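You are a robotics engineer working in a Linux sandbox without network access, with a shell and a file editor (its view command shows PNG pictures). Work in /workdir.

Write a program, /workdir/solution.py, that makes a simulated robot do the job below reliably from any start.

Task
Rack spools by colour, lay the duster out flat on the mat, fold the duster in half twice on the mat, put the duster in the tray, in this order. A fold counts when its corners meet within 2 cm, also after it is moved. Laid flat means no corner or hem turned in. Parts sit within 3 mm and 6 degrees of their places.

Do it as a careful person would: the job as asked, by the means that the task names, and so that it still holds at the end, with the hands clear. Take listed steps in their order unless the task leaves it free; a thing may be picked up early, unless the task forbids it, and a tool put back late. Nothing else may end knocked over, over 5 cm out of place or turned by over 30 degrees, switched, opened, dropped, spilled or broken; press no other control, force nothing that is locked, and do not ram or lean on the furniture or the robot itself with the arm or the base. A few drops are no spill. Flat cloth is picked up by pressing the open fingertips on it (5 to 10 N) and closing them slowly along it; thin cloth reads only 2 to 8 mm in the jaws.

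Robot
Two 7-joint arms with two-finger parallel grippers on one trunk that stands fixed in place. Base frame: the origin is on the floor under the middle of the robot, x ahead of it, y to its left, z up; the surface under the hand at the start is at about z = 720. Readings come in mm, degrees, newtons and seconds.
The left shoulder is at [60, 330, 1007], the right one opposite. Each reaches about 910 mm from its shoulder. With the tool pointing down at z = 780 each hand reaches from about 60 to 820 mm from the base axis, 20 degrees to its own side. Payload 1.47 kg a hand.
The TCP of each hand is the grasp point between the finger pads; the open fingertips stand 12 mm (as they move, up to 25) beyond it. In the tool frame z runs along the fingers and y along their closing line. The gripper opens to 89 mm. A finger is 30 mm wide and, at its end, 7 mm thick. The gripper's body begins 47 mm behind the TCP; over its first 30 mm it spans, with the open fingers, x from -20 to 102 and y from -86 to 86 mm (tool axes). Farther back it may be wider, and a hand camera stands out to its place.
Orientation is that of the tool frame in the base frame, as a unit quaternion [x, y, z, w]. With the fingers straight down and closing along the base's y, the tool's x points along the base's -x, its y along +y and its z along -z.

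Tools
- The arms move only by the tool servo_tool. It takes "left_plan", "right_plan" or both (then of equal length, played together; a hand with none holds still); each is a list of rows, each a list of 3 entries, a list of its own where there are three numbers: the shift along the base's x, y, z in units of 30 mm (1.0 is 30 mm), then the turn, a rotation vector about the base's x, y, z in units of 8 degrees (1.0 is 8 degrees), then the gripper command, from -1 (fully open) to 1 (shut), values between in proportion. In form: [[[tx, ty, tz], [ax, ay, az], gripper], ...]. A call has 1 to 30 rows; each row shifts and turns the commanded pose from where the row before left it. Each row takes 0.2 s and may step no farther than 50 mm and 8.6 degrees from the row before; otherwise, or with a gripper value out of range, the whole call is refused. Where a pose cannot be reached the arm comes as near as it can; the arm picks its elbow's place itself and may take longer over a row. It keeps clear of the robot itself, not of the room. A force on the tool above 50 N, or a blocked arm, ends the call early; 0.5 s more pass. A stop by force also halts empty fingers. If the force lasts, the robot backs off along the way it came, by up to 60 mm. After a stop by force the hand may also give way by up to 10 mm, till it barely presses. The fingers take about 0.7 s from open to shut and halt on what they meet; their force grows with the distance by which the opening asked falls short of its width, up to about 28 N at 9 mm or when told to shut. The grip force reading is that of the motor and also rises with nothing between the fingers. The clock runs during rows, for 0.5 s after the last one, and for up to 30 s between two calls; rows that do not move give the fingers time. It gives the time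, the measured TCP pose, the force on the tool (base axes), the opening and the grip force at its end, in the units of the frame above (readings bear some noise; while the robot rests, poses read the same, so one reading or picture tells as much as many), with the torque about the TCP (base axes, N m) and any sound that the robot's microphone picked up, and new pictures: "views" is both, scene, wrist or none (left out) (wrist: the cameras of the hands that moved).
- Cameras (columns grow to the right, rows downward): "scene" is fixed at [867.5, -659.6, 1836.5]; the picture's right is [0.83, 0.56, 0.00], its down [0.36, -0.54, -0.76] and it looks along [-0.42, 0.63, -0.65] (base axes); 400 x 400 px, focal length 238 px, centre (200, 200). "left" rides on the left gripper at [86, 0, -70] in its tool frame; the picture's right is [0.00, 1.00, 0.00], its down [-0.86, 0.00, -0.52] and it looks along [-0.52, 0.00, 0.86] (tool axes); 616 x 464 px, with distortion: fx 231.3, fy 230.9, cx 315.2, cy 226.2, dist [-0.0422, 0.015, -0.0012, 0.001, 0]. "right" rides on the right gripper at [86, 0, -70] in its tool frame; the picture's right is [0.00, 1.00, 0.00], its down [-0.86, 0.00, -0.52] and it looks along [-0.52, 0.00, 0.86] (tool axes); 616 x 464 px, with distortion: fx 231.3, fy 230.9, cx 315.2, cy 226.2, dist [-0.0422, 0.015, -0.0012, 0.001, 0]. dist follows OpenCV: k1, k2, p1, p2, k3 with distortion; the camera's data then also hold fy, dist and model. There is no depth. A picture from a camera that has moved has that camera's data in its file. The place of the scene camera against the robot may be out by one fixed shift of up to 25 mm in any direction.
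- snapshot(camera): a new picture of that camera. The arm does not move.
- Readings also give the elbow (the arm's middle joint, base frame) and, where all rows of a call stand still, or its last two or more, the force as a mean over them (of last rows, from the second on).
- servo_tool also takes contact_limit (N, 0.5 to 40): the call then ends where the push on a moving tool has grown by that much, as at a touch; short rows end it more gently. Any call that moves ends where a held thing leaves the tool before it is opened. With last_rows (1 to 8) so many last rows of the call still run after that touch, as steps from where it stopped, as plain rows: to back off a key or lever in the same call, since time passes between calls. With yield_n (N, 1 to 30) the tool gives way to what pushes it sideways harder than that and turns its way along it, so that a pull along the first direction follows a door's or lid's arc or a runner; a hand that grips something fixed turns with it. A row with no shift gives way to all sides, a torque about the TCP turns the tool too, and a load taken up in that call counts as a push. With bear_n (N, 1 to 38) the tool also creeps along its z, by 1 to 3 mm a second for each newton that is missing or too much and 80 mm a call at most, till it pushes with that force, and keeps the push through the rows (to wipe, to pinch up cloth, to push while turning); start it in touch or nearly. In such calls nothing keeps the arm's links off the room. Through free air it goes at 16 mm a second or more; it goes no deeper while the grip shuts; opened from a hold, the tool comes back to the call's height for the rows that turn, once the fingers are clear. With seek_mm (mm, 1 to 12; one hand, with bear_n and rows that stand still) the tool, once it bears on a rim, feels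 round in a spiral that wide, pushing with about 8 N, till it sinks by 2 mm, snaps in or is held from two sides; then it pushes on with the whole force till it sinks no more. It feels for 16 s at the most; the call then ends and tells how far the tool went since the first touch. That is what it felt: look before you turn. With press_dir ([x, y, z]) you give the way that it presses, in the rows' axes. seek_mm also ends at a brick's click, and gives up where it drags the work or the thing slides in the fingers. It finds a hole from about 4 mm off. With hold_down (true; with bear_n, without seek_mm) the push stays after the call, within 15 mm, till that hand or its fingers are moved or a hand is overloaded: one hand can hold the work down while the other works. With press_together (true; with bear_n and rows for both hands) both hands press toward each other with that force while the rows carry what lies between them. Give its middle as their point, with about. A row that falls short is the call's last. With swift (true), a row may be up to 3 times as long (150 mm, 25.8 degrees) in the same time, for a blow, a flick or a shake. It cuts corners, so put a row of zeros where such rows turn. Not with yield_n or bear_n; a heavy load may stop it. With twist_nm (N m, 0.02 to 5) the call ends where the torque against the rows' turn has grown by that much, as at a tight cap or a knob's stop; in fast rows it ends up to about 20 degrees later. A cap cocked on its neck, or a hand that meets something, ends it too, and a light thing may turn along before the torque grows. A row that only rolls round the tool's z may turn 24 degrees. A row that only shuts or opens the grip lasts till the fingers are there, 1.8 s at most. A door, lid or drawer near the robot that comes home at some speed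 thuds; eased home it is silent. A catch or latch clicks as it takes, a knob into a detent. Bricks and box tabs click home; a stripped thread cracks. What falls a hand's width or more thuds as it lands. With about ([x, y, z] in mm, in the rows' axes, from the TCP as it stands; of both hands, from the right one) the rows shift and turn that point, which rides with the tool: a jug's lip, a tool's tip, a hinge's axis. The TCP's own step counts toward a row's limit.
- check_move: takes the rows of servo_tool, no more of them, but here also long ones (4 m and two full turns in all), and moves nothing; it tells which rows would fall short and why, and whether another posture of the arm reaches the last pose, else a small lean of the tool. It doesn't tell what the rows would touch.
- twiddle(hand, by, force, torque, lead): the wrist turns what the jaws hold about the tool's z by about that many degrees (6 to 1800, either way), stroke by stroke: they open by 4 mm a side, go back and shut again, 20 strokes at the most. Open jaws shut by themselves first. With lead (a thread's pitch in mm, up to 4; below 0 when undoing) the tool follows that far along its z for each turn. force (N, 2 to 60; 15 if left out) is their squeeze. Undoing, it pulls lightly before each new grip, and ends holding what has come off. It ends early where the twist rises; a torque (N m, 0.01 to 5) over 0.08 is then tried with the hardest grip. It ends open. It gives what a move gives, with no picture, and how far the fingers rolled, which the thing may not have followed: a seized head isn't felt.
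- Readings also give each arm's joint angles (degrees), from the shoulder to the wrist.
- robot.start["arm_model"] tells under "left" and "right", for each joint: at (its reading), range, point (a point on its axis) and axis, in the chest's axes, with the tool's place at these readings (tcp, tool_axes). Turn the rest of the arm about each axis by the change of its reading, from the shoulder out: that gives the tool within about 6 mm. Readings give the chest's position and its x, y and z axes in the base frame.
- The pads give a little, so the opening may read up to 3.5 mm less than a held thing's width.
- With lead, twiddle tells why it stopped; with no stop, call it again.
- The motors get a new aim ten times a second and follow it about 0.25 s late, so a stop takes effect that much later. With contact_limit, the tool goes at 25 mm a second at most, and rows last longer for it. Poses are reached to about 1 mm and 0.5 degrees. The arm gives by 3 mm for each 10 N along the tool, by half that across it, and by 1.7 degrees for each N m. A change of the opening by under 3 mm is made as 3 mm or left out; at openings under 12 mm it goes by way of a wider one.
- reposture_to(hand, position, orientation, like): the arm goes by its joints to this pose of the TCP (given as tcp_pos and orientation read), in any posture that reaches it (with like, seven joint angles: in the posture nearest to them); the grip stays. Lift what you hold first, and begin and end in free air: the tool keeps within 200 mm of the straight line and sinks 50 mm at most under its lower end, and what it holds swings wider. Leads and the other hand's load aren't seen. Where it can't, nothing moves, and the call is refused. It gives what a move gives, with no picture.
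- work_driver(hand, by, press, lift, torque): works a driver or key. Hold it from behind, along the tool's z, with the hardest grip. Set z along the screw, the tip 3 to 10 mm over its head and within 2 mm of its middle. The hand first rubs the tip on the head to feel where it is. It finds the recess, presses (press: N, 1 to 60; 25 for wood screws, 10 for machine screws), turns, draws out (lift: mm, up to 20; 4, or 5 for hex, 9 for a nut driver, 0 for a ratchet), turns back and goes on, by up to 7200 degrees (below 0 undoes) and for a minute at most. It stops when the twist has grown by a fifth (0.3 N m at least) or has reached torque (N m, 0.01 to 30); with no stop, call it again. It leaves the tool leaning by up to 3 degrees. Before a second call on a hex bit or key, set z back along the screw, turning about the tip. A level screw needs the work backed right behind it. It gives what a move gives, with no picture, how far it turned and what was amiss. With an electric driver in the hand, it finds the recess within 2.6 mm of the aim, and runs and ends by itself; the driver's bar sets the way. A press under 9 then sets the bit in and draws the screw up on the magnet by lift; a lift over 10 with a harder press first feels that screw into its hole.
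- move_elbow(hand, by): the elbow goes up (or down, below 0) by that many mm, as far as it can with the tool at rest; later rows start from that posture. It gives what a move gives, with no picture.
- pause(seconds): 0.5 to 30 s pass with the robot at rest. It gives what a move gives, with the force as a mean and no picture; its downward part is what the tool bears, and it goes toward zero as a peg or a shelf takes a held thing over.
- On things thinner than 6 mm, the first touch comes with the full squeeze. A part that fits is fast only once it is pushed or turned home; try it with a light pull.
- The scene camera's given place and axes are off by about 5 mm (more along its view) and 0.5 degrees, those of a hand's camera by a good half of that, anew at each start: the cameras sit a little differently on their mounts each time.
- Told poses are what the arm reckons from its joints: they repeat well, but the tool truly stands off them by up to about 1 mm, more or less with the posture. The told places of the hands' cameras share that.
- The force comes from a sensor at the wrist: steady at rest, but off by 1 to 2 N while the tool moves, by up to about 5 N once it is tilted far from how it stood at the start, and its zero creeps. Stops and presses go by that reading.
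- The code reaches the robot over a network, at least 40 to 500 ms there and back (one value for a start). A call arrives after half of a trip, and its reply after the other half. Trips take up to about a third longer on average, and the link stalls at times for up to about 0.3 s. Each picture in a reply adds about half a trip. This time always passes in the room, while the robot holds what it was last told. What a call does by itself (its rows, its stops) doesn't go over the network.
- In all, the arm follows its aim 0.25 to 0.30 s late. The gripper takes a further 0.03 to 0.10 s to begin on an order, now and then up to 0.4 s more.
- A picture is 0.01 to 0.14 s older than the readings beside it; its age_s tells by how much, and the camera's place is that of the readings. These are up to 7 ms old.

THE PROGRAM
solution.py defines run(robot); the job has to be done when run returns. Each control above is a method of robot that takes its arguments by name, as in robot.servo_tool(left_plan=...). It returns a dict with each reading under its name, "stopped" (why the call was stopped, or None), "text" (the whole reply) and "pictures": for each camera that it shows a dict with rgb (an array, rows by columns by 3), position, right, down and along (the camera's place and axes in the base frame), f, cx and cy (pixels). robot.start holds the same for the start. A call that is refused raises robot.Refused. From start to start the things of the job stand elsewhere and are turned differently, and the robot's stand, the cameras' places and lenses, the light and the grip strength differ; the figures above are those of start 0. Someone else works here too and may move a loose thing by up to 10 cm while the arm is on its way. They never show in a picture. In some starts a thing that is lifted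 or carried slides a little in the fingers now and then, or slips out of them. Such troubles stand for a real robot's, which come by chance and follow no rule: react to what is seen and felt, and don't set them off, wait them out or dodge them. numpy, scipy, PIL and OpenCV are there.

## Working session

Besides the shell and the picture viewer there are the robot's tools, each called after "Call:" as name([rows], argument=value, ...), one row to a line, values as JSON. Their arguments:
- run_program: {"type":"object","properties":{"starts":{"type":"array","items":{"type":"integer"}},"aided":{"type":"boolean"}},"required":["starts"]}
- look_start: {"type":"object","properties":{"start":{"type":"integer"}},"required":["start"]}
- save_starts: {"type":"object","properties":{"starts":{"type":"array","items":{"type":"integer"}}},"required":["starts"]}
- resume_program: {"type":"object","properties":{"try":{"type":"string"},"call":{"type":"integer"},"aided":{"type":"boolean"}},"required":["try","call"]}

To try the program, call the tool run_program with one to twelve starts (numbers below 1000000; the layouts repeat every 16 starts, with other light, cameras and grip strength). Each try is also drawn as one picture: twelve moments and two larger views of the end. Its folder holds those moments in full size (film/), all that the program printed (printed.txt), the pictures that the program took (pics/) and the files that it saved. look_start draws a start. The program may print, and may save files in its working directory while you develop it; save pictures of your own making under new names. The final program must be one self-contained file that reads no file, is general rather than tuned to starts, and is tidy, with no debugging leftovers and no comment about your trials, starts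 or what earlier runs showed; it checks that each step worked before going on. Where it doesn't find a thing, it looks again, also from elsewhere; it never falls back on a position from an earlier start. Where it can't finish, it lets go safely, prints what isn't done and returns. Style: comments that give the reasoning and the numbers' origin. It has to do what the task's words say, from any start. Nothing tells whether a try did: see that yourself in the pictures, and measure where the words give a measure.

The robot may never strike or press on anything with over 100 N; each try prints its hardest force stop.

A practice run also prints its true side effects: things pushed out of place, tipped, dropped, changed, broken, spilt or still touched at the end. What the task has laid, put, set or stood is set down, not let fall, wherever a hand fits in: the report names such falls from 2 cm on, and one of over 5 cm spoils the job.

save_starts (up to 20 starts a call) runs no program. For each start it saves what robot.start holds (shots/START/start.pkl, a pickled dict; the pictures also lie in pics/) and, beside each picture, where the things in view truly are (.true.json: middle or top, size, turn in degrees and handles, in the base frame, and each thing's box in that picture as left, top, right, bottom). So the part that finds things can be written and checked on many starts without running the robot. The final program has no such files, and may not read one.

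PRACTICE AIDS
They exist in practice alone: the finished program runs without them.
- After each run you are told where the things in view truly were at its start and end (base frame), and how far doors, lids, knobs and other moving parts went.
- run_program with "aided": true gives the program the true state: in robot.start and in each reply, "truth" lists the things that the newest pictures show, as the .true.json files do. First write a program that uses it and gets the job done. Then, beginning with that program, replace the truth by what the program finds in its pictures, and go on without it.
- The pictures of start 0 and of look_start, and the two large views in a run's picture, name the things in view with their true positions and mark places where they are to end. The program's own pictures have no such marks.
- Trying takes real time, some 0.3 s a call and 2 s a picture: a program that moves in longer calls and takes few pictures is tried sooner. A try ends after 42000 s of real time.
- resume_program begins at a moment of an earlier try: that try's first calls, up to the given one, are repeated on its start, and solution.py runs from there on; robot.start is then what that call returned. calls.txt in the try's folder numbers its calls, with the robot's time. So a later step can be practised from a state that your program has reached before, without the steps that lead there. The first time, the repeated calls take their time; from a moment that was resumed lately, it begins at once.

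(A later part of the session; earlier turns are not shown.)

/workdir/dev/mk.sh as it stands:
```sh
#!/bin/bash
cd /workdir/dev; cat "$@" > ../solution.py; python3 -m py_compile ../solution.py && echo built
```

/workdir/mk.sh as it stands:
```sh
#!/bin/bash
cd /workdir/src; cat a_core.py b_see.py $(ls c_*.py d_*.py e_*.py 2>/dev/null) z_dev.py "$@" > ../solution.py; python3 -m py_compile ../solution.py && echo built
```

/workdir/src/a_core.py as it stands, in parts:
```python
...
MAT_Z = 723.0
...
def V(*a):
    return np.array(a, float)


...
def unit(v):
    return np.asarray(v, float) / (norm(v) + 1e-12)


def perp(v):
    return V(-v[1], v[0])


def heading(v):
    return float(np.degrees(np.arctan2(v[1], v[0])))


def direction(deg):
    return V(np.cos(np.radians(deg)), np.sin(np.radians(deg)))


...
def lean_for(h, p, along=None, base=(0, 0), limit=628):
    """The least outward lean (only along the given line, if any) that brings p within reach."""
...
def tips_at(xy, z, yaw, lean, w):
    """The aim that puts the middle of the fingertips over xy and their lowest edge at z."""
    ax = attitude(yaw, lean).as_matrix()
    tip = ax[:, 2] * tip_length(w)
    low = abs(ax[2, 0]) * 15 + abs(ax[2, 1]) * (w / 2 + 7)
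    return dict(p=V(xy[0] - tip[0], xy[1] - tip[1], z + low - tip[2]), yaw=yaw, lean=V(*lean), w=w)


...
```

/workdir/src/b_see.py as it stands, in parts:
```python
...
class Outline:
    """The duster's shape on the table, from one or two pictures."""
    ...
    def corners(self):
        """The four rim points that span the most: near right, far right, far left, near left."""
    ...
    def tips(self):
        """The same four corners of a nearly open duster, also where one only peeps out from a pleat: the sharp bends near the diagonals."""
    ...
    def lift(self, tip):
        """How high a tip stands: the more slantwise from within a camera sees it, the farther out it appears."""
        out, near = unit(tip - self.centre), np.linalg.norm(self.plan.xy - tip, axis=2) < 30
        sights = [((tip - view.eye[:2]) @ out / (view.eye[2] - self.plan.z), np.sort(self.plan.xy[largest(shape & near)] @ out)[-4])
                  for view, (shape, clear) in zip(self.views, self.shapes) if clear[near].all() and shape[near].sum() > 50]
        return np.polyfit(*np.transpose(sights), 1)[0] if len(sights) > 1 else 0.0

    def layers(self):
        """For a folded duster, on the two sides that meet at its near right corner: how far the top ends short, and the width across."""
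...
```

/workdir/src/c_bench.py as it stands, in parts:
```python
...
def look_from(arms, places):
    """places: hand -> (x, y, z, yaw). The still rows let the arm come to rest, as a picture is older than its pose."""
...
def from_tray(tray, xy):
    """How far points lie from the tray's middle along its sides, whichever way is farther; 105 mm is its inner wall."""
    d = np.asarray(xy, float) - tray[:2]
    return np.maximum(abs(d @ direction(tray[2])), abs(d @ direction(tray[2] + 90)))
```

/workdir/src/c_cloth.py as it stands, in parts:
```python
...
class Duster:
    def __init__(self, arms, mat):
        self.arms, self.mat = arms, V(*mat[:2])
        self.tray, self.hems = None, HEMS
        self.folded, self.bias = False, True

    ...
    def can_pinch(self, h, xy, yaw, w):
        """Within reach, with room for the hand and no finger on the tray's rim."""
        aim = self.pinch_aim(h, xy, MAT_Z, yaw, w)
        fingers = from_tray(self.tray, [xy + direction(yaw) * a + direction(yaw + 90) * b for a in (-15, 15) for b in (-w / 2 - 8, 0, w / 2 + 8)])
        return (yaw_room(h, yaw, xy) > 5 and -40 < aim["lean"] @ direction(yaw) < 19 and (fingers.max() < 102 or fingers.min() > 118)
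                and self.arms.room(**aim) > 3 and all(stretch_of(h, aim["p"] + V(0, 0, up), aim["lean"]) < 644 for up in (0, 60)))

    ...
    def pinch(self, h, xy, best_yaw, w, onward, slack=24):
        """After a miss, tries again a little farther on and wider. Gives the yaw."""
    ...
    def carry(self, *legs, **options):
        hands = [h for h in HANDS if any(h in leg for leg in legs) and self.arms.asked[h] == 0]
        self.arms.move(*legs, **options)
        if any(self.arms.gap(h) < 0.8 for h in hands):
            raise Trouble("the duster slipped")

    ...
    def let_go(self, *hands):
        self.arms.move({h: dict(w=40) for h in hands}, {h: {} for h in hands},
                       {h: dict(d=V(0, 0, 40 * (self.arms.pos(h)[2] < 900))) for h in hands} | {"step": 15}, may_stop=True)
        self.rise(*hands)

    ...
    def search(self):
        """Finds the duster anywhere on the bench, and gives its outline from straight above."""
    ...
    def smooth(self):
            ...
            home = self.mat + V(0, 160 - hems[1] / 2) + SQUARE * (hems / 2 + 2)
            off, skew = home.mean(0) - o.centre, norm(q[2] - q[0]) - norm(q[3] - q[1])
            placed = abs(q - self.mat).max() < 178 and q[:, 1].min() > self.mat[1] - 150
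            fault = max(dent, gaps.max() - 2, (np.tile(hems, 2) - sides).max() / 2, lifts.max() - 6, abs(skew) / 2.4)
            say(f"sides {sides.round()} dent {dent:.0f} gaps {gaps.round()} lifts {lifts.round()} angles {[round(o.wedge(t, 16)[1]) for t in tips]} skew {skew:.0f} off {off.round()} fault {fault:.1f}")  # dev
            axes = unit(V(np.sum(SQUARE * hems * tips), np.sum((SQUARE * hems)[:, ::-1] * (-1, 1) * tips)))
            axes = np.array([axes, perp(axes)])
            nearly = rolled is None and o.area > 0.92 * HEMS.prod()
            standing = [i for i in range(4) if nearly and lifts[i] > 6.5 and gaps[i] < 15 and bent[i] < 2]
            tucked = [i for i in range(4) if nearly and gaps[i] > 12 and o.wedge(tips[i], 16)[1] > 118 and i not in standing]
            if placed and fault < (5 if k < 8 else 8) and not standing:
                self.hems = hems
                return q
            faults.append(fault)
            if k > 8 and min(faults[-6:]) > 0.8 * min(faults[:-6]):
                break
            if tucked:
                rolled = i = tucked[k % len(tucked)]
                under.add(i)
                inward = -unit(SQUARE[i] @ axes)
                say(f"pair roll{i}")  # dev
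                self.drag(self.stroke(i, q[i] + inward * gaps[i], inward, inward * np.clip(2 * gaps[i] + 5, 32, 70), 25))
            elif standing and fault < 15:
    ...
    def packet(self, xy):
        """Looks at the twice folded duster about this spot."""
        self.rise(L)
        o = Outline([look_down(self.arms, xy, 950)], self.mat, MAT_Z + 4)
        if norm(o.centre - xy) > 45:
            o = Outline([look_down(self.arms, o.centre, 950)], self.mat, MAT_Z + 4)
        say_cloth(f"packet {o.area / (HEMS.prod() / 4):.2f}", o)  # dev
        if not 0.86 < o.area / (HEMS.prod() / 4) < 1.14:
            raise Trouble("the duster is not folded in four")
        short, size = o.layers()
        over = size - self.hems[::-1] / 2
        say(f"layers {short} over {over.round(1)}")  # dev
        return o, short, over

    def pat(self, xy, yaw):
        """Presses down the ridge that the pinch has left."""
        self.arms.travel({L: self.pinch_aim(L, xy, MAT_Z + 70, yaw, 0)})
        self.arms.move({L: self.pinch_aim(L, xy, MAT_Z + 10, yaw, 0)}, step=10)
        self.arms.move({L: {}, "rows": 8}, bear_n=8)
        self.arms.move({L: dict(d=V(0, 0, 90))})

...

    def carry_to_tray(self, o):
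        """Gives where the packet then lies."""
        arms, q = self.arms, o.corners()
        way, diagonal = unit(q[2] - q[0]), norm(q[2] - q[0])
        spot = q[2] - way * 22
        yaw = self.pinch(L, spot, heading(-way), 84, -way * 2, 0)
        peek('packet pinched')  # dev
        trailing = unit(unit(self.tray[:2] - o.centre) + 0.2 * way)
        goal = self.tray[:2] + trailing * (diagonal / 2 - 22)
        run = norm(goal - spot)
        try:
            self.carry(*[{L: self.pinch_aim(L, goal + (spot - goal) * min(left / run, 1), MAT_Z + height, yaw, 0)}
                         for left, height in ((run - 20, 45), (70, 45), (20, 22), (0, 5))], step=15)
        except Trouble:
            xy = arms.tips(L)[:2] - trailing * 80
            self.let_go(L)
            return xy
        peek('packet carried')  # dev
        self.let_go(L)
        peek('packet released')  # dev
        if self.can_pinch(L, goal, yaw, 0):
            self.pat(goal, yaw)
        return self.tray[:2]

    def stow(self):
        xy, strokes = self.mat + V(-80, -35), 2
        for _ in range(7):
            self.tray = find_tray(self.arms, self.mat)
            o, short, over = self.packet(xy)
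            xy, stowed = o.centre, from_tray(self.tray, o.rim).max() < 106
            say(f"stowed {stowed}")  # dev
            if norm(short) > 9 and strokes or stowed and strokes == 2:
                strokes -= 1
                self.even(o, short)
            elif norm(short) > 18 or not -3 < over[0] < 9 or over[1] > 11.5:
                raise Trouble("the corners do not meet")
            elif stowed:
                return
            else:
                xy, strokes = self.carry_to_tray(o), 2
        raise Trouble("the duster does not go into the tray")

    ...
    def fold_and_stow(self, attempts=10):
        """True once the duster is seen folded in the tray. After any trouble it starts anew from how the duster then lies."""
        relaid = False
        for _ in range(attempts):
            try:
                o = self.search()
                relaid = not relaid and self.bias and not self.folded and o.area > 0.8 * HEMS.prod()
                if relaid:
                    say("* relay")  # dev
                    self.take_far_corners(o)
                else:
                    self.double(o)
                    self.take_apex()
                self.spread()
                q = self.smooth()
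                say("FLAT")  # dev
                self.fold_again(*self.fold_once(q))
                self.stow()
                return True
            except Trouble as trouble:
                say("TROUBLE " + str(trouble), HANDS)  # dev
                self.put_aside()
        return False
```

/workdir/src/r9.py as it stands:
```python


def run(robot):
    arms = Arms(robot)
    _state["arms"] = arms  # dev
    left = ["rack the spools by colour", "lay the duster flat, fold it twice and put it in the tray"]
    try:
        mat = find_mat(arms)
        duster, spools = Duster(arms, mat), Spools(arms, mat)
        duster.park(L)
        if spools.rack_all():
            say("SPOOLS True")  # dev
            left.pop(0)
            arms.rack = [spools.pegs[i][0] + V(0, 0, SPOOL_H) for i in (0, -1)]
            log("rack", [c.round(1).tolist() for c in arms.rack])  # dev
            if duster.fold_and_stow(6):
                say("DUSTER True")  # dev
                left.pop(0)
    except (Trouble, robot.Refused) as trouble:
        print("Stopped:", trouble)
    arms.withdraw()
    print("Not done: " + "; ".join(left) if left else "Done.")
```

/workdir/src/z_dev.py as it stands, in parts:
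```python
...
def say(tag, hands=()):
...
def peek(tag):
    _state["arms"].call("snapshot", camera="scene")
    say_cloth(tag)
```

```bash
cd /workdir && cp src/c_cloth.py dev/c_cloth_099.py && python3 - <<'E'
import re
p='src/c_cloth.py'; s=open(p).read()
a=s.index('    def carry_to_tray'); b=s.index('    def stow')
s=s[:a]+'''    def carry_to_tray(self, o):
        """Gives where the packet then lies."""
        arms, q = self.arms, o.corners()
        way, axes = unit(q[2] - q[0]), np.array([direction(self.tray[2]), direction(self.tray[2] + 90)])
        spot = q[2] - way * 11
        yaw = self.pinch(L, spot, heading(-way), 60, -way * 3, 12)
        peek('packet pinched')  # dev
        route = [(self.tray[:2] + V(x, y) @ axes, height, roll) for x, y, height, roll in ((-30, -130, 40, 35), (15, 30, 40, 35), (25, 76, 16, 14), (66, 62, 5, 0))]
        route = [(spot + way * 25, 35, 10)] + [stop for stop in route[:2] if stop[0][1] > spot[1] + 30] + route[2:]
        try:
            self.carry(*[{L: tips_at(xy, MAT_Z + height, yaw, lean_for(L, V(*xy, 750 + height), base=perp(way) * roll, limit=634), 0)}
                         for xy, height, roll in route], step=10)
        except Trouble:
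            xy = arms.tips(L)[:2] - way * 80
            self.let_go(L)
            return xy
        peek('packet carried')  # dev
        self.let_go(L)
        peek('packet released')  # dev
        if self.can_pinch(L, route[-1][0] - way * 10, yaw, 0):
            self.pat(route[-1][0] - way * 10, yaw)
        return self.tray[:2]

'''+s[b:]
s=s.replace("from_tray(self.tray, o.rim).max() < 106","from_tray(self.tray, o.rim).max() < 108")
s=s.replace('''        short, size = o.layers()
        over = size - self.hems[::-1] / 2
        say(f"layers {short} over {over.round(1)}")  # dev
''','''        short, size = o.layers()
        over = size - self.hems[::-1] / 2
        tip = o.corners()[0]
        both = Outline(o.views + look_from(self.arms, {L: (*(tip + unit(o.centre - tip) * 130), 880, 225)}), self.mat, MAT_Z + 1.5)
        say(f"layers {short} over {over.round(1)} high {both.lift(tip):.0f}")  # dev
''')
s=s.replace('''            standing = [i for i in range(4) if nearly and lifts[i] > 6.5 and gaps[i] < 15 and bent[i] < 2]
''','''            curled = lifts > (10.5, 7.5, 10.5, 7.5)
            standing = [i for i in range(4) if nearly and curled[i] and gaps[i] < 15 and bent[i] < 3]
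''')
s=s.replace('''            if placed and fault < (5 if k < 8 else 8) and not standing:
                self.hems = hems
''','''            if placed and fault < (5 if k < 8 else 8) and not standing:
                if curled[1::2].any() and self.choosy:
                    break
                self.hems = hems
''')
s=s.replace("self.folded, self.bias = False, True","self.folded, self.bias, self.choosy = False, True, True")
s=s.replace('''        for _ in range(attempts):
            try:
                o = self.search()''','''        for left in range(attempts, 0, -1):
            self.choosy = left > 3 or attempts == 1
            try:
                o = self.search()''')
open(p,'w').write(s)
E
cat dev/sm.py | head -60; cat src/d_spool.py | head -60
```

```text
import sys,re,glob
# compact log: sm.py RUN [starts]
r=sys.argv[1]; ds=[f'runs/{r}_start{s}' for s in sys.argv[2:]] or sorted(glob.glob(f'runs/{r}_start*'),key=lambda d:int(d.split('start')[-1]))
for d in ds:
    out=f"== {d.split('start')[-1]}:"
    for l in open(d+'/log.txt'):
        m=re.match(r'\[(\d+) t=\d+\] (.*)',l)
        if not m:
            if l.startswith('   !') and 'changed by as much' not in l: out+=' !'+re.sub(r'\s+',' ',l[4:])[:60].strip()
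            if l.startswith('   ~'): out+=' ~'+' '.join(l.split()[2:6]).replace('right','R').replace('left','L')
            continue
        n,t=m.groups(); op=re.search(r'open ([\d.]+)',t); op=op.group(1).lstrip('0') if op else ''
        if t.startswith('found'): out+=f'\n  @{n} {op}'
        elif t.startswith('tip'): out+=' len'+t.split('length ')[1]
        elif t.startswith('pinch'): out+=' g'+'/'.join(re.findall(r' g([\d.]+)',t))
        elif t.startswith('span'): out+=' '+t.replace(' ','')
        elif t.startswith('triangle'): out+=f' tri@{n}'
        elif t.startswith('advance'): out+=' adv'+t.split()[1]
        elif t.startswith('LOOK'): out+=f' @{n}={op}'
        elif t.startswith('sides'): out+='/f'+str(round(float(t.split('fault ')[1])))
        elif t.startswith('pair'): out+=' p'+(t[5:] if '(' not in t else ''.join(re.findall(r'\d',t)))
        elif t.startswith('layers'): out+=' '+re.sub(r'\s+',' ',t[7:]).replace('. ',' ').replace('.]',']').replace('[ ','[').replace(' over ','')
        elif t.startswith('width'): out+='({}x{})'.format(*re.findall(r'\d+',t)[:2])
        elif t.startswith('roll'): out+=' roll'+t.split()[2]
        elif t.startswith('fold 1'): out+=f' F1@{n}'
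        elif t.startswith('packet'):
            c=eval(t[t.index('[['):]) if '[[' in t else None
            import numpy as np
            out+=f' pk@{n}'+(f'={max(np.linalg.norm(np.subtract(a,b)) for a in c for b in c):.0f}' if c else '')
        elif t.startswith('TROUBLE'): out+=' X('+t[8:].split(' |')[0].replace('the ','')[:32]+')'
        elif t.startswith(('FLAT','DUSTER','SPOOLS','*')): out+=' '+t.split(' |')[0]
    print(out)


SPOOL_R, SPOOL_H = 23.2, 52.0
DISC_R, DISC_Z, PEG_Z = 27.0, 738.5, 778.0
GRIP_DEPTH = 15.0


def ring(centre, radius, n=48):
    return np.asarray(centre, float) + level(np.multiply.outer(np.atleast_1d(radius), direction(np.arange(n) * 360 / n).T), 0)


def rim_pixels(view, centre, radius, span):
    """Pixels of the sharpest colour step on 48 spokes about a level circle."""
    r = radius + np.arange(-span - 1, span + 1.01, 0.25)
    rgb, clear = view.sample(ring(centre, r))
    step = cv2.blur(np.linalg.norm(rgb[8:].astype(float) - rgb[:-8], axis=2), (1, 5))
    weight = np.maximum(step - 0.6 * step.max(0), 0) * (abs(r[4:-4, None] - r[4:-4][step.argmax(0)]) < 2.5) + 1e-9
    at = r[4:-4] @ weight / weight.sum(0)
    return view.pixels(centre + (ring((0, 0, 0), 1)[0] * at[:, None])[clear.all(0) & (step.max(0) > 8)])


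def fit_circle(view, centre, radius, span=5.0):
    """A level circle near the guess: its centre, its radius and the share of its rim that was seen."""
    q, share = V(*centre[:2], radius), 0.0
    for reach in (span, 2.5):
        px = rim_pixels(view, V(*q[:2], centre[2]), q[2], reach)
        if len(px) < 16:
            return centre, radius, 0.0
        xy = view.on_plane(px, centre[2])[:, :2]
        fit = least_squares(lambda c: np.linalg.norm(xy - c[:2], axis=1) - c[2], q, loss="cauchy", f_scale=0.5)
        q, share = fit.x, np.sum(abs(fit.fun) < 1.0) / 48
    return V(*q[:2], centre[2]), q[2], share


def peaks(score, least, apart):
    top = (score >= cv2.dilate(score, np.ones((apart, apart)))) & (score > least)
    return sorted(np.argwhere(top)[:, ::-1], key=lambda c: -score[c[1], c[0]])


def colour_at(view, pts):
    rgb, clear = view.sample(np.reshape(pts, (1, -1, 3)))
    return np.median(rgb[clear], axis=0) if clear.sum() >= 6 else None


def find_flanges(view, centre, half, z):
    """Spool tops near level z: an even, pale ring round a dark bore. Gives each one's centre and radius as drawn on that level."""
    plan = Plan(centre, half, z, 1.5)
    rgb, clear = plan.draw(view)
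    pale = rgb.min(2).astype(np.float32) + 1
    r = np.hypot(*np.mgrid[-12:13, -12:13]) * plan.scale
    face, bore = (((r > a) & (r < b)) / np.sum((r > a) & (r < b)) for a, b in ((9, 18), (-1, 3.5)))
    mean = cv2.filter2D(pale, -1, face)
    spread = np.sqrt(np.maximum(cv2.filter2D(pale * pale, -1, face) - mean * mean, 0))
    score = (mean - cv2.filter2D(pale, -1, bore) - 2 * spread) / (mean + 20) * clear * (cv2.filter2D(rgb.max(2).astype(np.float32), -1, face) < 1.35 * mean)
    found = []
    for cell in peaks(score, 0.3, 15)[:12]:
        c, radius, share = fit_circle(view, V(*plan.mm(cell), z), SPOOL_R)
        if share > 0.5 and abs(radius - SPOOL_R) < 5 and norm(c[:2] - plan.mm(cell)) < 4:
            found.append((c, radius))
    return found
```

```bash
cd /workdir && sed -i 's/fold_and_stow(6)/fold_and_stow(8)/' src/r9.py && ./mk.sh r9.py
```

```text
built
```

Call:
run_program(starts=[80,81,82,83,84,85,86,87,88,89,90,91], aided=true)

```text
start 80: the program ran to its end; ended at 854 s after 345 calls; force stops 0; side effects: none; picture: runs/119_start80/film.png
truly, at the start (base frame, mm): spool middle [555.0, -374.0, 746.0], turned -101.0 degrees; spool middle [434.0, -334.0, 746.0], turned -98.0 degrees; spool middle [573.0, -455.0, 746.0], turned 7.0 degrees; spool middle [548.0, -297.0, 746.0], turned 128.0 degrees; spool middle [487.0, -427.0, 746.0], turned 179.0 degrees; spool middle [679.0, -333.0, 746.0], turned 95.0 degrees; duster middle [516.0, 349.0, 737.0], its own corners [[547.0, 467.0, 721.0], [516.0, 372.0, 720.0], [438.0, 277.0, 721.0], [550.0, 338.0, 721.0]], 26% lying open; mat top [600.0, 25.0, 723.0], turned -90.0 degrees; duster tray top [730.0, 350.0, 724.0], turned -90.0 degrees; spool rack middle [605.0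, -205.0, 749.0], turned -90.0 degrees
truly, at the end (base frame, mm): spool middle [450.0, -205.0, 764.0], turned -72.0 degrees; spool middle [512.0, -205.0, 764.0], turned -98.0 degrees; spool middle [574.0, -205.0, 764.0], turned 7.0 degrees; spool middle [636.0, -205.0, 764.0], turned 172.0 degrees; spool middle [698.0, -205.0, 764.0], turned 176.0 degrees; spool middle [760.0, -205.0, 764.0], turned 153.0 degrees; duster middle [723.0, 342.0, 727.0], its own corners [[663.0, 272.0, 738.0], [665.0, 269.0, 736.0], [662.0, 266.0, 726.0], [661.0, 270.0, 726.0]], 26% lying open; mat top [600.0, 25.0, 723.0], turned -90.0 degrees; duster tray top [730.0, 350.0, 724.0], turned -90.0 degrees; tray middle [730.0, 350.0, 731.0], turned -90.0 degrees; spool rack middle [605.0, -205.0, 749.0], turned -90.0 degrees; magnifying glass middle [785.0, 672.0, 729.0], turned -70.0 degrees; mug middle [915.0, 642.0, 767.0], turned -50.0 degrees
Done.

start 81: the program ran to its end; ended at 457 s after 196 calls; force stops 0; side effects: none; picture: runs/119_start81/film.png
truly, at the start (base frame, mm): spool middle [497.0, -447.0, 746.0], turned 165.0 degrees; spool middle [385.0, -355.0, 746.0], turned -16.0 degrees; spool middle [783.0, -370.0, 746.0], turned -13.0 degrees; spool middle [495.0, -372.0, 746.0], turned -16.0 degrees; spool middle [385.0, -494.0, 746.0], turned 31.0 degrees; spool middle [656.0, -367.0, 746.0], turned 25.0 degrees; duster middle [410.0, 348.0, 737.0], its own corners [[468.0, 441.0, 721.0], [402.0, 365.0, 721.0], [420.0, 306.0, 767.0], [471.0, 401.0, 721.0]], 31% lying open; mat top [550.0, -25.0, 723.0], turned -90.0 degrees; duster tray top [680.0, 300.0, 724.0], turned -90.0 degrees; spool rack middle [555.0, -255.0, 749.0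], turned -90.0 degrees; tray middle [680.0, 300.0, 731.0], turned -90.0 degrees
truly, at the end (base frame, mm): spool middle [397.0, -255.0, 764.0], turned 165.0 degrees; spool middle [459.0, -255.0, 764.0], turned -16.0 degrees; spool middle [521.0, -255.0, 764.0], turned -14.0 degrees; spool middle [583.0, -255.0, 764.0], turned 29.0 degrees; spool middle [645.0, -255.0, 764.0], turned 31.0 degrees; spool middle [707.0, -255.0, 764.0], turned 23.0 degrees; duster middle [674.0, 295.0, 727.0], its own corners [[612.0, 229.0, 735.0], [610.0, 224.0, 728.0], [611.0, 221.0, 726.0], [611.0, 225.0, 725.0]], 27% lying open; mat top [550.0, -25.0, 723.0], turned -90.0 degrees; duster tray top [680.0, 300.0, 724.0], turned -90.0 degrees; tray middle [680.0, 300.0, 731.0], turned -90.0 degrees; spool rack middle [552.0, -255.0, 749.0], turned -90.0 degrees; mug middle [865.0, 592.0, 767.0], turned -50.0 degrees
Done.

start 82: the program ran to its end; ended at 578 s after 226 calls; force stops 0; side effects: none; picture: runs/119_start82/film.png
truly, at the start (base frame, mm): spool middle [562.0, -565.0, 746.0], turned 124.0 degrees; spool middle [540.0, -404.0, 746.0], turned 77.0 degrees; spool middle [751.0, -514.0, 746.0], turned 25.0 degrees; spool middle [634.0, -402.0, 746.0], turned 117.0 degrees; spool middle [551.0, -484.0, 746.0], turned 31.0 degrees; spool middle [758.0, -404.0, 746.0], turned -158.0 degrees; duster middle [507.0, 302.0, 739.0], its own corners [[547.0, 394.0, 721.0], [494.0, 308.0, 721.0], [549.0, 285.0, 727.0], [549.0, 359.0, 721.0]], 28% lying open; mat top [650.0, -75.0, 723.0], turned -90.0 degrees; duster tray top [780.0, 250.0, 724.0], turned -90.0 degrees
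truly, at the end (base frame, mm): spool middle [497.0, -302.0, 764.0], turned 124.0 degrees; spool middle [559.0, -302.0, 764.0], turned 106.0 degrees; spool middle [621.0, -302.0, 764.0], turned 24.0 degrees; spool middle [683.0, -302.0, 764.0], turned 117.0 degrees; spool middle [745.0, -302.0, 764.0], turned 61.0 degrees; spool middle [807.0, -302.0, 764.0], turned -159.0 degrees; duster middle [764.0, 248.0, 728.0], its own corners [[703.0, 177.0, 730.0], [710.0, 208.0, 727.0], [700.0, 173.0, 725.0], [697.0, 179.0, 725.0]], 25% lying open; mat top [650.0, -75.0, 723.0], turned -90.0 degrees; duster tray top [780.0, 257.0, 724.0], turned -88.0 degrees; tray middle [780.0, 257.0, 731.0], turned -88.0 degrees; spool rack middle [652.0, -302.0, 749.0], turned -90.0 degrees; magnifying glass middle [835.0, 572.0, 729.0], turned -70.0 degrees; mug middle [965.0, 542.0, 767.0], turned -50.0 degrees
Done.

start 83: the program ran to its end; ended at 2564 s after 991 calls; force stops 0; side effects: none; picture: runs/119_start83/film.png
truly, at the start (base frame, mm): spool middle [563.0, -403.0, 746.0], turned -93.0 degrees; spool middle [347.0, -368.0, 746.0], turned 15.0 degrees; spool middle [748.0, -323.0, 746.0], turned -6.0 degrees; spool middle [472.0, -347.0, 746.0], turned -165.0 degrees; spool middle [420.0, -489.0, 746.0], turned -128.0 degrees; spool middle [665.0, -339.0, 746.0], turned 116.0 degrees; duster middle [406.0, 361.0, 737.0], its own corners [[440.0, 469.0, 721.0], [406.0, 383.0, 720.0], [395.0, 326.0, 755.0], [460.0, 416.0, 721.0]], 24% lying open; mat top [500.0, -25.0, 723.0], turned -90.0 degrees; duster tray top [630.0, 300.0, 724.0], turned -90.0 degrees; spool rack middle [505.0, -255.0, 749.0], turned -90.0 degrees
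truly, at the end (base frame, mm): spool middle [350.0, -258.0, 764.0], turned -93.0 degrees; spool middle [412.0, -259.0, 764.0], turned 15.0 degrees; spool middle [474.0, -259.0, 764.0], turned 41.0 degrees; spool middle [536.0, -259.0, 764.0], turned -173.0 degrees; spool middle [598.0, -260.0, 764.0], turned -128.0 degrees; spool middle [660.0, -260.0, 764.0], turned 160.0 degrees; duster middle [508.0, 64.0, 731.0], its own corners [[442.0, 184.0, 721.0], [480.0, 119.0, 743.0], [608.0, 117.0, 738.0], [463.0, -88.0, 724.0]], 46% lying open; mat top [500.0, -25.0, 723.0], turned -90.0 degrees; duster tray top [630.0, 300.0, 724.0], turned -90.0 degrees; spool rack middle [505.0, -259.0, 749.0], turned -90.0 degrees; tray middle [630.0, 300.0, 731.0], turned -90.0 degrees
Not done: lay the duster flat, fold it twice and put it in the tray

start 84: the program ran to its end; ended at 534 s after 214 calls; force stops 0; side effects: none; picture: runs/119_start84/film.png
truly, at the start (base frame, mm): spool middle [510.0, -461.0, 746.0], turned 159.0 degrees; spool middle [386.0, -313.0, 746.0], turned -1.0 degrees; spool middle [672.0, -303.0, 746.0], turned -86.0 degrees; spool middle [484.0, -289.0, 746.0], turned 120.0 degrees; spool middle [366.0, -381.0, 746.0], turned 179.0 degrees; spool middle [589.0, -316.0, 746.0], turned 19.0 degrees; duster middle [408.0, 374.0, 735.0], its own corners [[455.0, 475.0, 721.0], [380.0, 384.0, 721.0], [398.0, 354.0, 762.0], [457.0, 437.0, 721.0]], 29% lying open; mat top [500.0, 25.0, 723.0], turned -90.0 degrees; duster tray top [630.0, 350.0, 724.0], turned -90.0 degrees; spool rack middle [505.0, -205.0, 749.0], turned -90.0 degrees; tray middle [630.0, 350.0, 731.0], turned -90.0 degrees
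truly, at the end (base frame, mm): spool middle [350.0, -213.0, 764.0], turned 162.0 degrees; spool middle [411.0, -211.0, 764.0], turned -41.0 degrees; spool middle [474.0, -210.0, 764.0], turned -83.0 degrees; spool middle [535.0, -208.0, 764.0], turned 166.0 degrees; spool middle [597.0, -206.0, 764.0], turned 179.0 degrees; spool middle [660.0, -205.0, 764.0], turned 21.0 degrees; duster middle [627.0, 340.0, 728.0], its own corners [[569.0, 272.0, 737.0], [566.0, 269.0, 729.0], [567.0, 263.0, 725.0], [566.0, 266.0, 725.0]], 26% lying open; mat top [500.0, 25.0, 723.0], turned -90.0 degrees; duster tray top [630.0, 350.0, 724.0], turned -90.0 degrees; tray middle [630.0, 350.0, 731.0], turned -90.0 degrees; spool rack middle [505.0, -209.0, 749.0], turned -88.0 degrees; magnifying glass middle [685.0, 672.0, 729.0], turned -70.0 degrees; mug middle [815.0, 642.0, 767.0], turned -50.0 degrees
Done.

start 85: the program ran to its end; ended at 850 s after 317 calls; force stops 0; side effects: none; picture: runs/119_start85/film.png
truly, at the start (base frame, mm): spool middle [522.0, -315.0, 746.0], turned -111.0 degrees; spool middle [424.0, -279.0, 746.0], turned -122.0 degrees; spool middle [685.0, -358.0, 746.0], turned -49.0 degrees; spool middle [543.0, -240.0, 746.0], turned 153.0 degrees; spool middle [435.0, -370.0, 746.0], turned -135.0 degrees; spool middle [701.0, -268.0, 746.0], turned 61.0 degrees; duster middle [481.0, 428.0, 734.0], its own corners [[506.0, 545.0, 721.0], [475.0, 458.0, 720.0], [448.0, 404.0, 741.0], [557.0, 490.0, 721.0]], 31% lying open; mat top [600.0, 75.0, 723.0], turned -90.0 degrees; duster tray top [730.0, 400.0, 724.0], turned -90.0 degrees; blue shorts middle [604.0, -698.0, 740.0], its own corners (two of the hem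, then the upper outer ends) [[666.0, -774.0, 751.0], [566.0, -705.0, 721.0], [669.0, -686.0, 722.0], [642.0, -793.0, 730.0]], the middle of its top edge [714.0, -754.0, 723.0], 25% lying open
truly, at the end (base frame, mm): spool middle [450.0, -153.0, 764.0], turned -111.0 degrees; spool middle [512.0, -153.0, 764.0], turned -122.0 degrees; spool middle [574.0, -153.0, 764.0], turned -48.0 degrees; spool middle [636.0, -154.0, 764.0], turned 123.0 degrees; spool middle [698.0, -154.0, 764.0], turned -135.0 degrees; spool middle [760.0, -154.0, 764.0], turned 61.0 degrees; duster middle [722.0, 385.0, 728.0], its own corners [[664.0, 316.0, 731.0], [661.0, 317.0, 727.0], [667.0, 306.0, 725.0], [663.0, 310.0, 725.0]], 26% lying open; mat top [600.0, 75.0, 723.0], turned -90.0 degrees; duster tray top [723.0, 408.0, 724.0], turned -86.0 degrees; tray middle [723.0, 408.0, 731.0], turned -86.0 degrees; spool rack middle [605.0, -154.0, 749.0], turned -90.0 degrees; mug middle [915.0, 692.0, 767.0], turned -50.0 degrees
Done.

start 86: the program ran to its end; ended at 1338 s after 545 calls; force stops 0; side effects: none; picture: runs/119_start86/film.png
truly, at the start (base frame, mm): spool middle [538.0, -297.0, 746.0], turned 76.0 degrees; spool middle [386.0, -131.0, 746.0], turned 117.0 degrees; spool middle [701.0, -138.0, 746.0], turned -4.0 degrees; spool middle [538.0, -93.0, 746.0], turned -4.0 degrees; spool middle [434.0, -238.0, 746.0], turned 172.0 degrees; spool middle [615.0, -104.0, 746.0], turned -5.0 degrees; duster middle [411.0, 517.0, 736.0], its own corners [[448.0, 635.0, 721.0], [405.0, 545.0, 721.0], [372.0, 500.0, 722.0], [468.0, 520.0, 721.0]], 27% lying open; mat top [550.0, 225.0, 723.0], turned -90.0 degrees; duster tray top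 [680.0, 550.0, 724.0], turned -90.0 degrees; spool rack middle [555.0, -5.0, 749.0], turned -90.0 degrees; tray middle [680.0, 550.0, 731.0], turned -90.0 degrees
truly, at the end (base frame, mm): spool middle [399.0, -5.0, 764.0], turned 76.0 degrees; spool middle [460.0, -5.0, 764.0], turned 117.0 degrees; spool middle [522.0, -5.0, 764.0], turned -5.0 degrees; spool middle [584.0, -5.0, 764.0], turned -19.0 degrees; spool middle [647.0, -4.0, 764.0], turned 172.0 degrees; spool middle [709.0, -5.0, 764.0], turned -5.0 degrees; duster middle [671.0, 531.0, 728.0], its own corners [[609.0, 467.0, 738.0], [611.0, 466.0, 737.0], [608.0, 452.0, 725.0], [609.0, 455.0, 725.0]], 26% lying open; mat top [550.0, 225.0, 723.0], turned -90.0 degrees; duster tray top [680.0, 550.0, 724.0], turned -90.0 degrees; tray middle [680.0, 550.0, 731.0], turned -90.0 degrees; magnifying glass middle [735.0, 872.0, 729.0], turned -70.0 degrees; mug middle [865.0, 842.0, 767.0], turned -50.0 degrees; spool rack middle [554.0, -5.0, 749.0], turned -90.0 degrees; blue shorts middle [554.0, -548.0, 740.0], its own corners (two of the hem, then the upper outer ends) [[616.0, -624.0, 751.0], [516.0, -555.0, 721.0], [619.0, -536.0, 722.0], [592.0, -643.0, 730.0]], the middle of its top edge [664.0, -604.0, 723.0], 25% lying open
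Done.

start 87: the program ran to its end; ended at 483 s after 210 calls; force stops 0; side effects: none; picture: runs/119_start87/film.png
truly, at the start (base frame, mm): spool middle [483.0, -452.0, 746.0], turned 108.0 degrees; spool middle [353.0, -293.0, 746.0], turned 57.0 degrees; spool middle [713.0, -294.0, 746.0], turned 6.0 degrees; spool middle [509.0, -341.0, 746.0], turned 80.0 degrees; spool middle [339.0, -384.0, 746.0], turned -34.0 degrees; spool middle [633.0, -335.0, 746.0], turned -97.0 degrees; duster middle [392.0, 336.0, 736.0], its own corners [[381.0, 451.0, 721.0], [368.0, 342.0, 721.0], [392.0, 291.0, 771.0], [406.0, 389.0, 721.0]], 31% lying open; mat top [500.0, 25.0, 723.0], turned -90.0 degrees; duster tray top [630.0, 350.0, 724.0], turned -90.0 degrees; spool rack middle [505.0, -205.0, 749.0], turned -90.0 degrees; tray middle [630.0, 350.0, 731.0], turned -90.0 degrees
truly, at the end (base frame, mm): spool middle [350.0, -205.0, 764.0], turned 107.0 degrees; spool middle [411.0, -205.0, 764.0], turned 58.0 degrees; spool middle [474.0, -205.0, 764.0], turned 11.0 degrees; spool middle [535.0, -205.0, 764.0], turned 80.0 degrees; spool middle [598.0, -205.0, 764.0], turned -34.0 degrees; spool middle [660.0, -205.0, 764.0], turned -98.0 degrees; duster middle [622.0, 326.0, 727.0], its own corners [[554.0, 264.0, 729.0], [556.0, 259.0, 730.0], [551.0, 258.0, 725.0], [546.0, 265.0, 725.0]], 26% lying open; mat top [500.0, 25.0, 723.0], turned -90.0 degrees; duster tray top [630.0, 350.0, 724.0], turned -90.0 degrees; tray middle [630.0, 350.0, 731.0], turned -90.0 degrees; spool rack middle [505.0, -205.0, 749.0], turned -90.0 degrees; magnifying glass middle [685.0, 672.0, 729.0], turned -70.0 degrees; mug middle [815.0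, 642.0, 767.0], turned -50.0 degrees
Done.

start 88: the program ran to its end; ended at 648 s after 251 calls; force stops 0; side effects: none; picture: runs/119_start88/film.png
truly, at the start (base frame, mm): spool middle [644.0, -417.0, 746.0], turned -157.0 degrees; spool middle [454.0, -283.0, 746.0], turned 86.0 degrees; spool middle [756.0, -411.0, 746.0], turned -52.0 degrees; spool middle [586.0, -322.0, 746.0], turned -12.0 degrees; spool middle [454.0, -362.0, 746.0], turned -89.0 degrees; spool middle [745.0, -305.0, 746.0], turned 12.0 degrees; duster middle [458.0, 367.0, 737.0], its own corners [[512.0, 455.0, 721.0], [474.0, 385.0, 721.0], [469.0, 346.0, 742.0], [512.0, 395.0, 721.0]], 29% lying open; mat top [600.0, 25.0, 723.0], turned -90.0 degrees; duster tray top [730.0, 350.0, 724.0], turned -90.0 degrees; spool rack middle [605.0, -205.0, 749.0], turned -90.0 degrees
truly, at the end (base frame, mm): spool middle [449.0, -204.0, 764.0], turned -157.0 degrees; spool middle [510.0, -204.0, 764.0], turned 85.0 degrees; spool middle [572.0, -203.0, 764.0], turned -52.0 degrees; spool middle [634.0, -204.0, 764.0], turned -13.0 degrees; spool middle [697.0, -203.0, 764.0], turned 16.0 degrees; spool middle [758.0, -203.0, 764.0], turned 13.0 degrees; duster middle [730.0, 321.0, 727.0], its own corners [[679.0, 245.0, 730.0], [679.0, 245.0, 729.0], [676.0, 244.0, 726.0], [674.0, 244.0, 725.0]], 27% lying open; mat top [600.0, 25.0, 723.0], turned -90.0 degrees; duster tray top [730.0, 350.0, 724.0], turned -90.0 degrees; tray middle [730.0, 350.0, 731.0], turned -90.0 degrees; spool rack middle [603.0, -204.0, 749.0], turned -90.0 degrees; magnifying glass middle [785.0, 672.0, 729.0], turned -70.0 degrees; mug middle [915.0, 642.0, 767.0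], turned -50.0 degrees
Done.

start 89: the program ran to its end; ended at 479 s after 200 calls; force stops 0; side effects: none; picture: runs/119_start89/film.png
truly, at the start (base frame, mm): spool middle [570.0, -417.0, 746.0], turned -19.0 degrees; spool middle [474.0, -346.0, 746.0], turned -55.0 degrees; spool middle [717.0, -467.0, 746.0], turned -45.0 degrees; spool middle [600.0, -326.0, 746.0], turned -2.0 degrees; spool middle [454.0, -445.0, 746.0], turned 10.0 degrees; spool middle [667.0, -346.0, 746.0], turned 19.0 degrees; duster middle [468.0, 258.0, 735.0], its own corners [[476.0, 380.0, 721.0], [443.0, 270.0, 721.0], [436.0, 210.0, 731.0], [517.0, 299.0, 721.0]], 33% lying open; mat top [600.0, -25.0, 723.0], turned -90.0 degrees; duster tray top [730.0, 300.0, 724.0], turned -90.0 degrees; spool rack middle [605.0, -255.0, 749.0], turned -90.0 degrees
truly, at the end (base frame, mm): spool middle [449.0, -252.0, 764.0], turned -17.0 degrees; spool middle [511.0, -253.0, 764.0], turned -54.0 degrees; spool middle [572.0, -253.0, 764.0], turned -46.0 degrees; spool middle [634.0, -253.0, 764.0], turned 88.0 degrees; spool middle [696.0, -254.0, 764.0], turned 11.0 degrees; spool middle [759.0, -253.0, 764.0], turned 17.0 degrees; duster middle [703.0, 290.0, 727.0], its own corners [[649.0, 215.0, 733.0], [647.0, 218.0, 728.0], [641.0, 214.0, 726.0], [634.0, 228.0, 725.0]], 27% lying open; mat top [600.0, -25.0, 723.0], turned -90.0 degrees; duster tray top [723.0, 307.0, 724.0], turned -87.0 degrees; tray middle [723.0, 307.0, 731.0], turned -87.0 degrees; spool rack middle [604.0, -253.0, 749.0], turned -90.0 degrees; magnifying glass middle [785.0, 622.0, 729.0], turned -70.0 degrees; mug middle [915.0, 592.0, 767.0], turned -50.0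 degrees
Done.

start 90: the program ran to its end; ended at 475 s after 193 calls; force stops 0; side effects: none; picture: runs/119_start90/film.png
truly, at the start (base frame, mm): spool middle [609.0, -655.0, 746.0], turned 136.0 degrees; spool middle [555.0, -522.0, 746.0], turned 24.0 degrees; spool middle [749.0, -522.0, 746.0], turned -54.0 degrees; spool middle [621.0, -441.0, 746.0], turned -47.0 degrees; spool middle [431.0, -492.0, 746.0], turned 68.0 degrees; spool middle [746.0, -436.0, 746.0], turned -6.0 degrees; duster middle [477.0, 170.0, 737.0], its own corners [[490.0, 282.0, 721.0], [451.0, 180.0, 721.0], [462.0, 145.0, 766.0], [538.0, 214.0, 721.0]], 27% lying open; mat top [600.0, -125.0, 723.0], turned -90.0 degrees; duster tray top [730.0, 200.0, 724.0], turned -90.0 degrees; spool rack middle [605.0, -355.0, 749.0], turned -90.0 degrees; tray middle [730.0, 200.0, 731.0], turned -90.0 degrees
truly, at the end (base frame, mm): spool middle [451.0, -355.0, 764.0], turned 135.0 degrees; spool middle [513.0, -355.0, 764.0], turned 24.0 degrees; spool middle [575.0, -355.0, 764.0], turned -53.0 degrees; spool middle [637.0, -355.0, 764.0], turned 14.0 degrees; spool middle [699.0, -355.0, 764.0], turned 68.0 degrees; spool middle [761.0, -355.0, 764.0], turned -51.0 degrees; duster middle [729.0, 204.0, 727.0], its own corners [[668.0, 127.0, 729.0], [670.0, 128.0, 728.0], [666.0, 137.0, 725.0], [664.0, 140.0, 725.0]], 26% lying open; mat top [600.0, -125.0, 723.0], turned -90.0 degrees; duster tray top [724.0, 207.0, 724.0], turned -87.0 degrees; tray middle [724.0, 207.0, 731.0], turned -87.0 degrees; magnifying glass middle [785.0, 522.0, 729.0], turned -70.0 degrees; spool rack middle [606.0, -355.0, 749.0], turned -90.0 degrees; mug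 middle [915.0, 492.0, 767.0], turned -50.0 degrees
Done.

start 91: the program ran to its end; ended at 2238 s after 863 calls; force stops 0; side effects: none; picture: runs/119_start91/film.png
truly, at the start (base frame, mm): spool middle [610.0, -389.0, 746.0], turned -89.0 degrees; spool middle [414.0, -291.0, 746.0], turned -18.0 degrees; spool middle [787.0, -328.0, 746.0], turned 146.0 degrees; spool middle [569.0, -296.0, 746.0], turned -144.0 degrees; spool middle [489.0, -465.0, 746.0], turned -87.0 degrees; spool middle [681.0, -312.0, 746.0], turned 56.0 degrees; duster middle [410.0, 350.0, 736.0], its own corners [[454.0, 450.0, 721.0], [416.0, 365.0, 721.0], [423.0, 323.0, 723.0], [474.0, 393.0, 722.0]], 30% lying open; mat top [550.0, 25.0, 723.0], turned -90.0 degrees; duster tray top [680.0, 350.0, 724.0], turned -90.0 degrees; tray middle [680.0, 350.0, 731.0], turned -90.0 degrees; blue shorts middle [554.0, -748.0, 740.0], its own corners (two of the hem, then the upper outer ends) [[616.0, -824.0, 751.0], [516.0, -755.0, 721.0], [619.0, -736.0, 722.0], [592.0, -843.0, 730.0]], the middle of its top edge [664.0, -804.0, 723.0], 25% lying open
truly, at the end (base frame, mm): spool middle [399.0, -204.0, 764.0], turned -89.0 degrees; spool middle [461.0, -204.0, 764.0], turned 12.0 degrees; spool middle [523.0, -204.0, 764.0], turned 146.0 degrees; spool middle [585.0, -204.0, 764.0], turned -144.0 degrees; spool middle [647.0, -204.0, 764.0], turned -87.0 degrees; spool middle [709.0, -205.0, 764.0], turned 56.0 degrees; duster middle [678.0, 348.0, 729.0], its own corners [[619.0, 272.0, 730.0], [623.0, 270.0, 730.0], [625.0, 267.0, 726.0], [625.0, 272.0, 725.0]], 25% lying open; mat top [550.0, 25.0, 723.0], turned -90.0 degrees; duster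 tray top [680.0, 350.0, 724.0], turned -90.0 degrees; tray middle [680.0, 350.0, 731.0], turned -90.0 degrees; spool rack middle [554.0, -204.0, 749.0], turned -90.0 degrees; magnifying glass middle [735.0, 672.0, 729.0], turned -70.0 degrees
Done.
```

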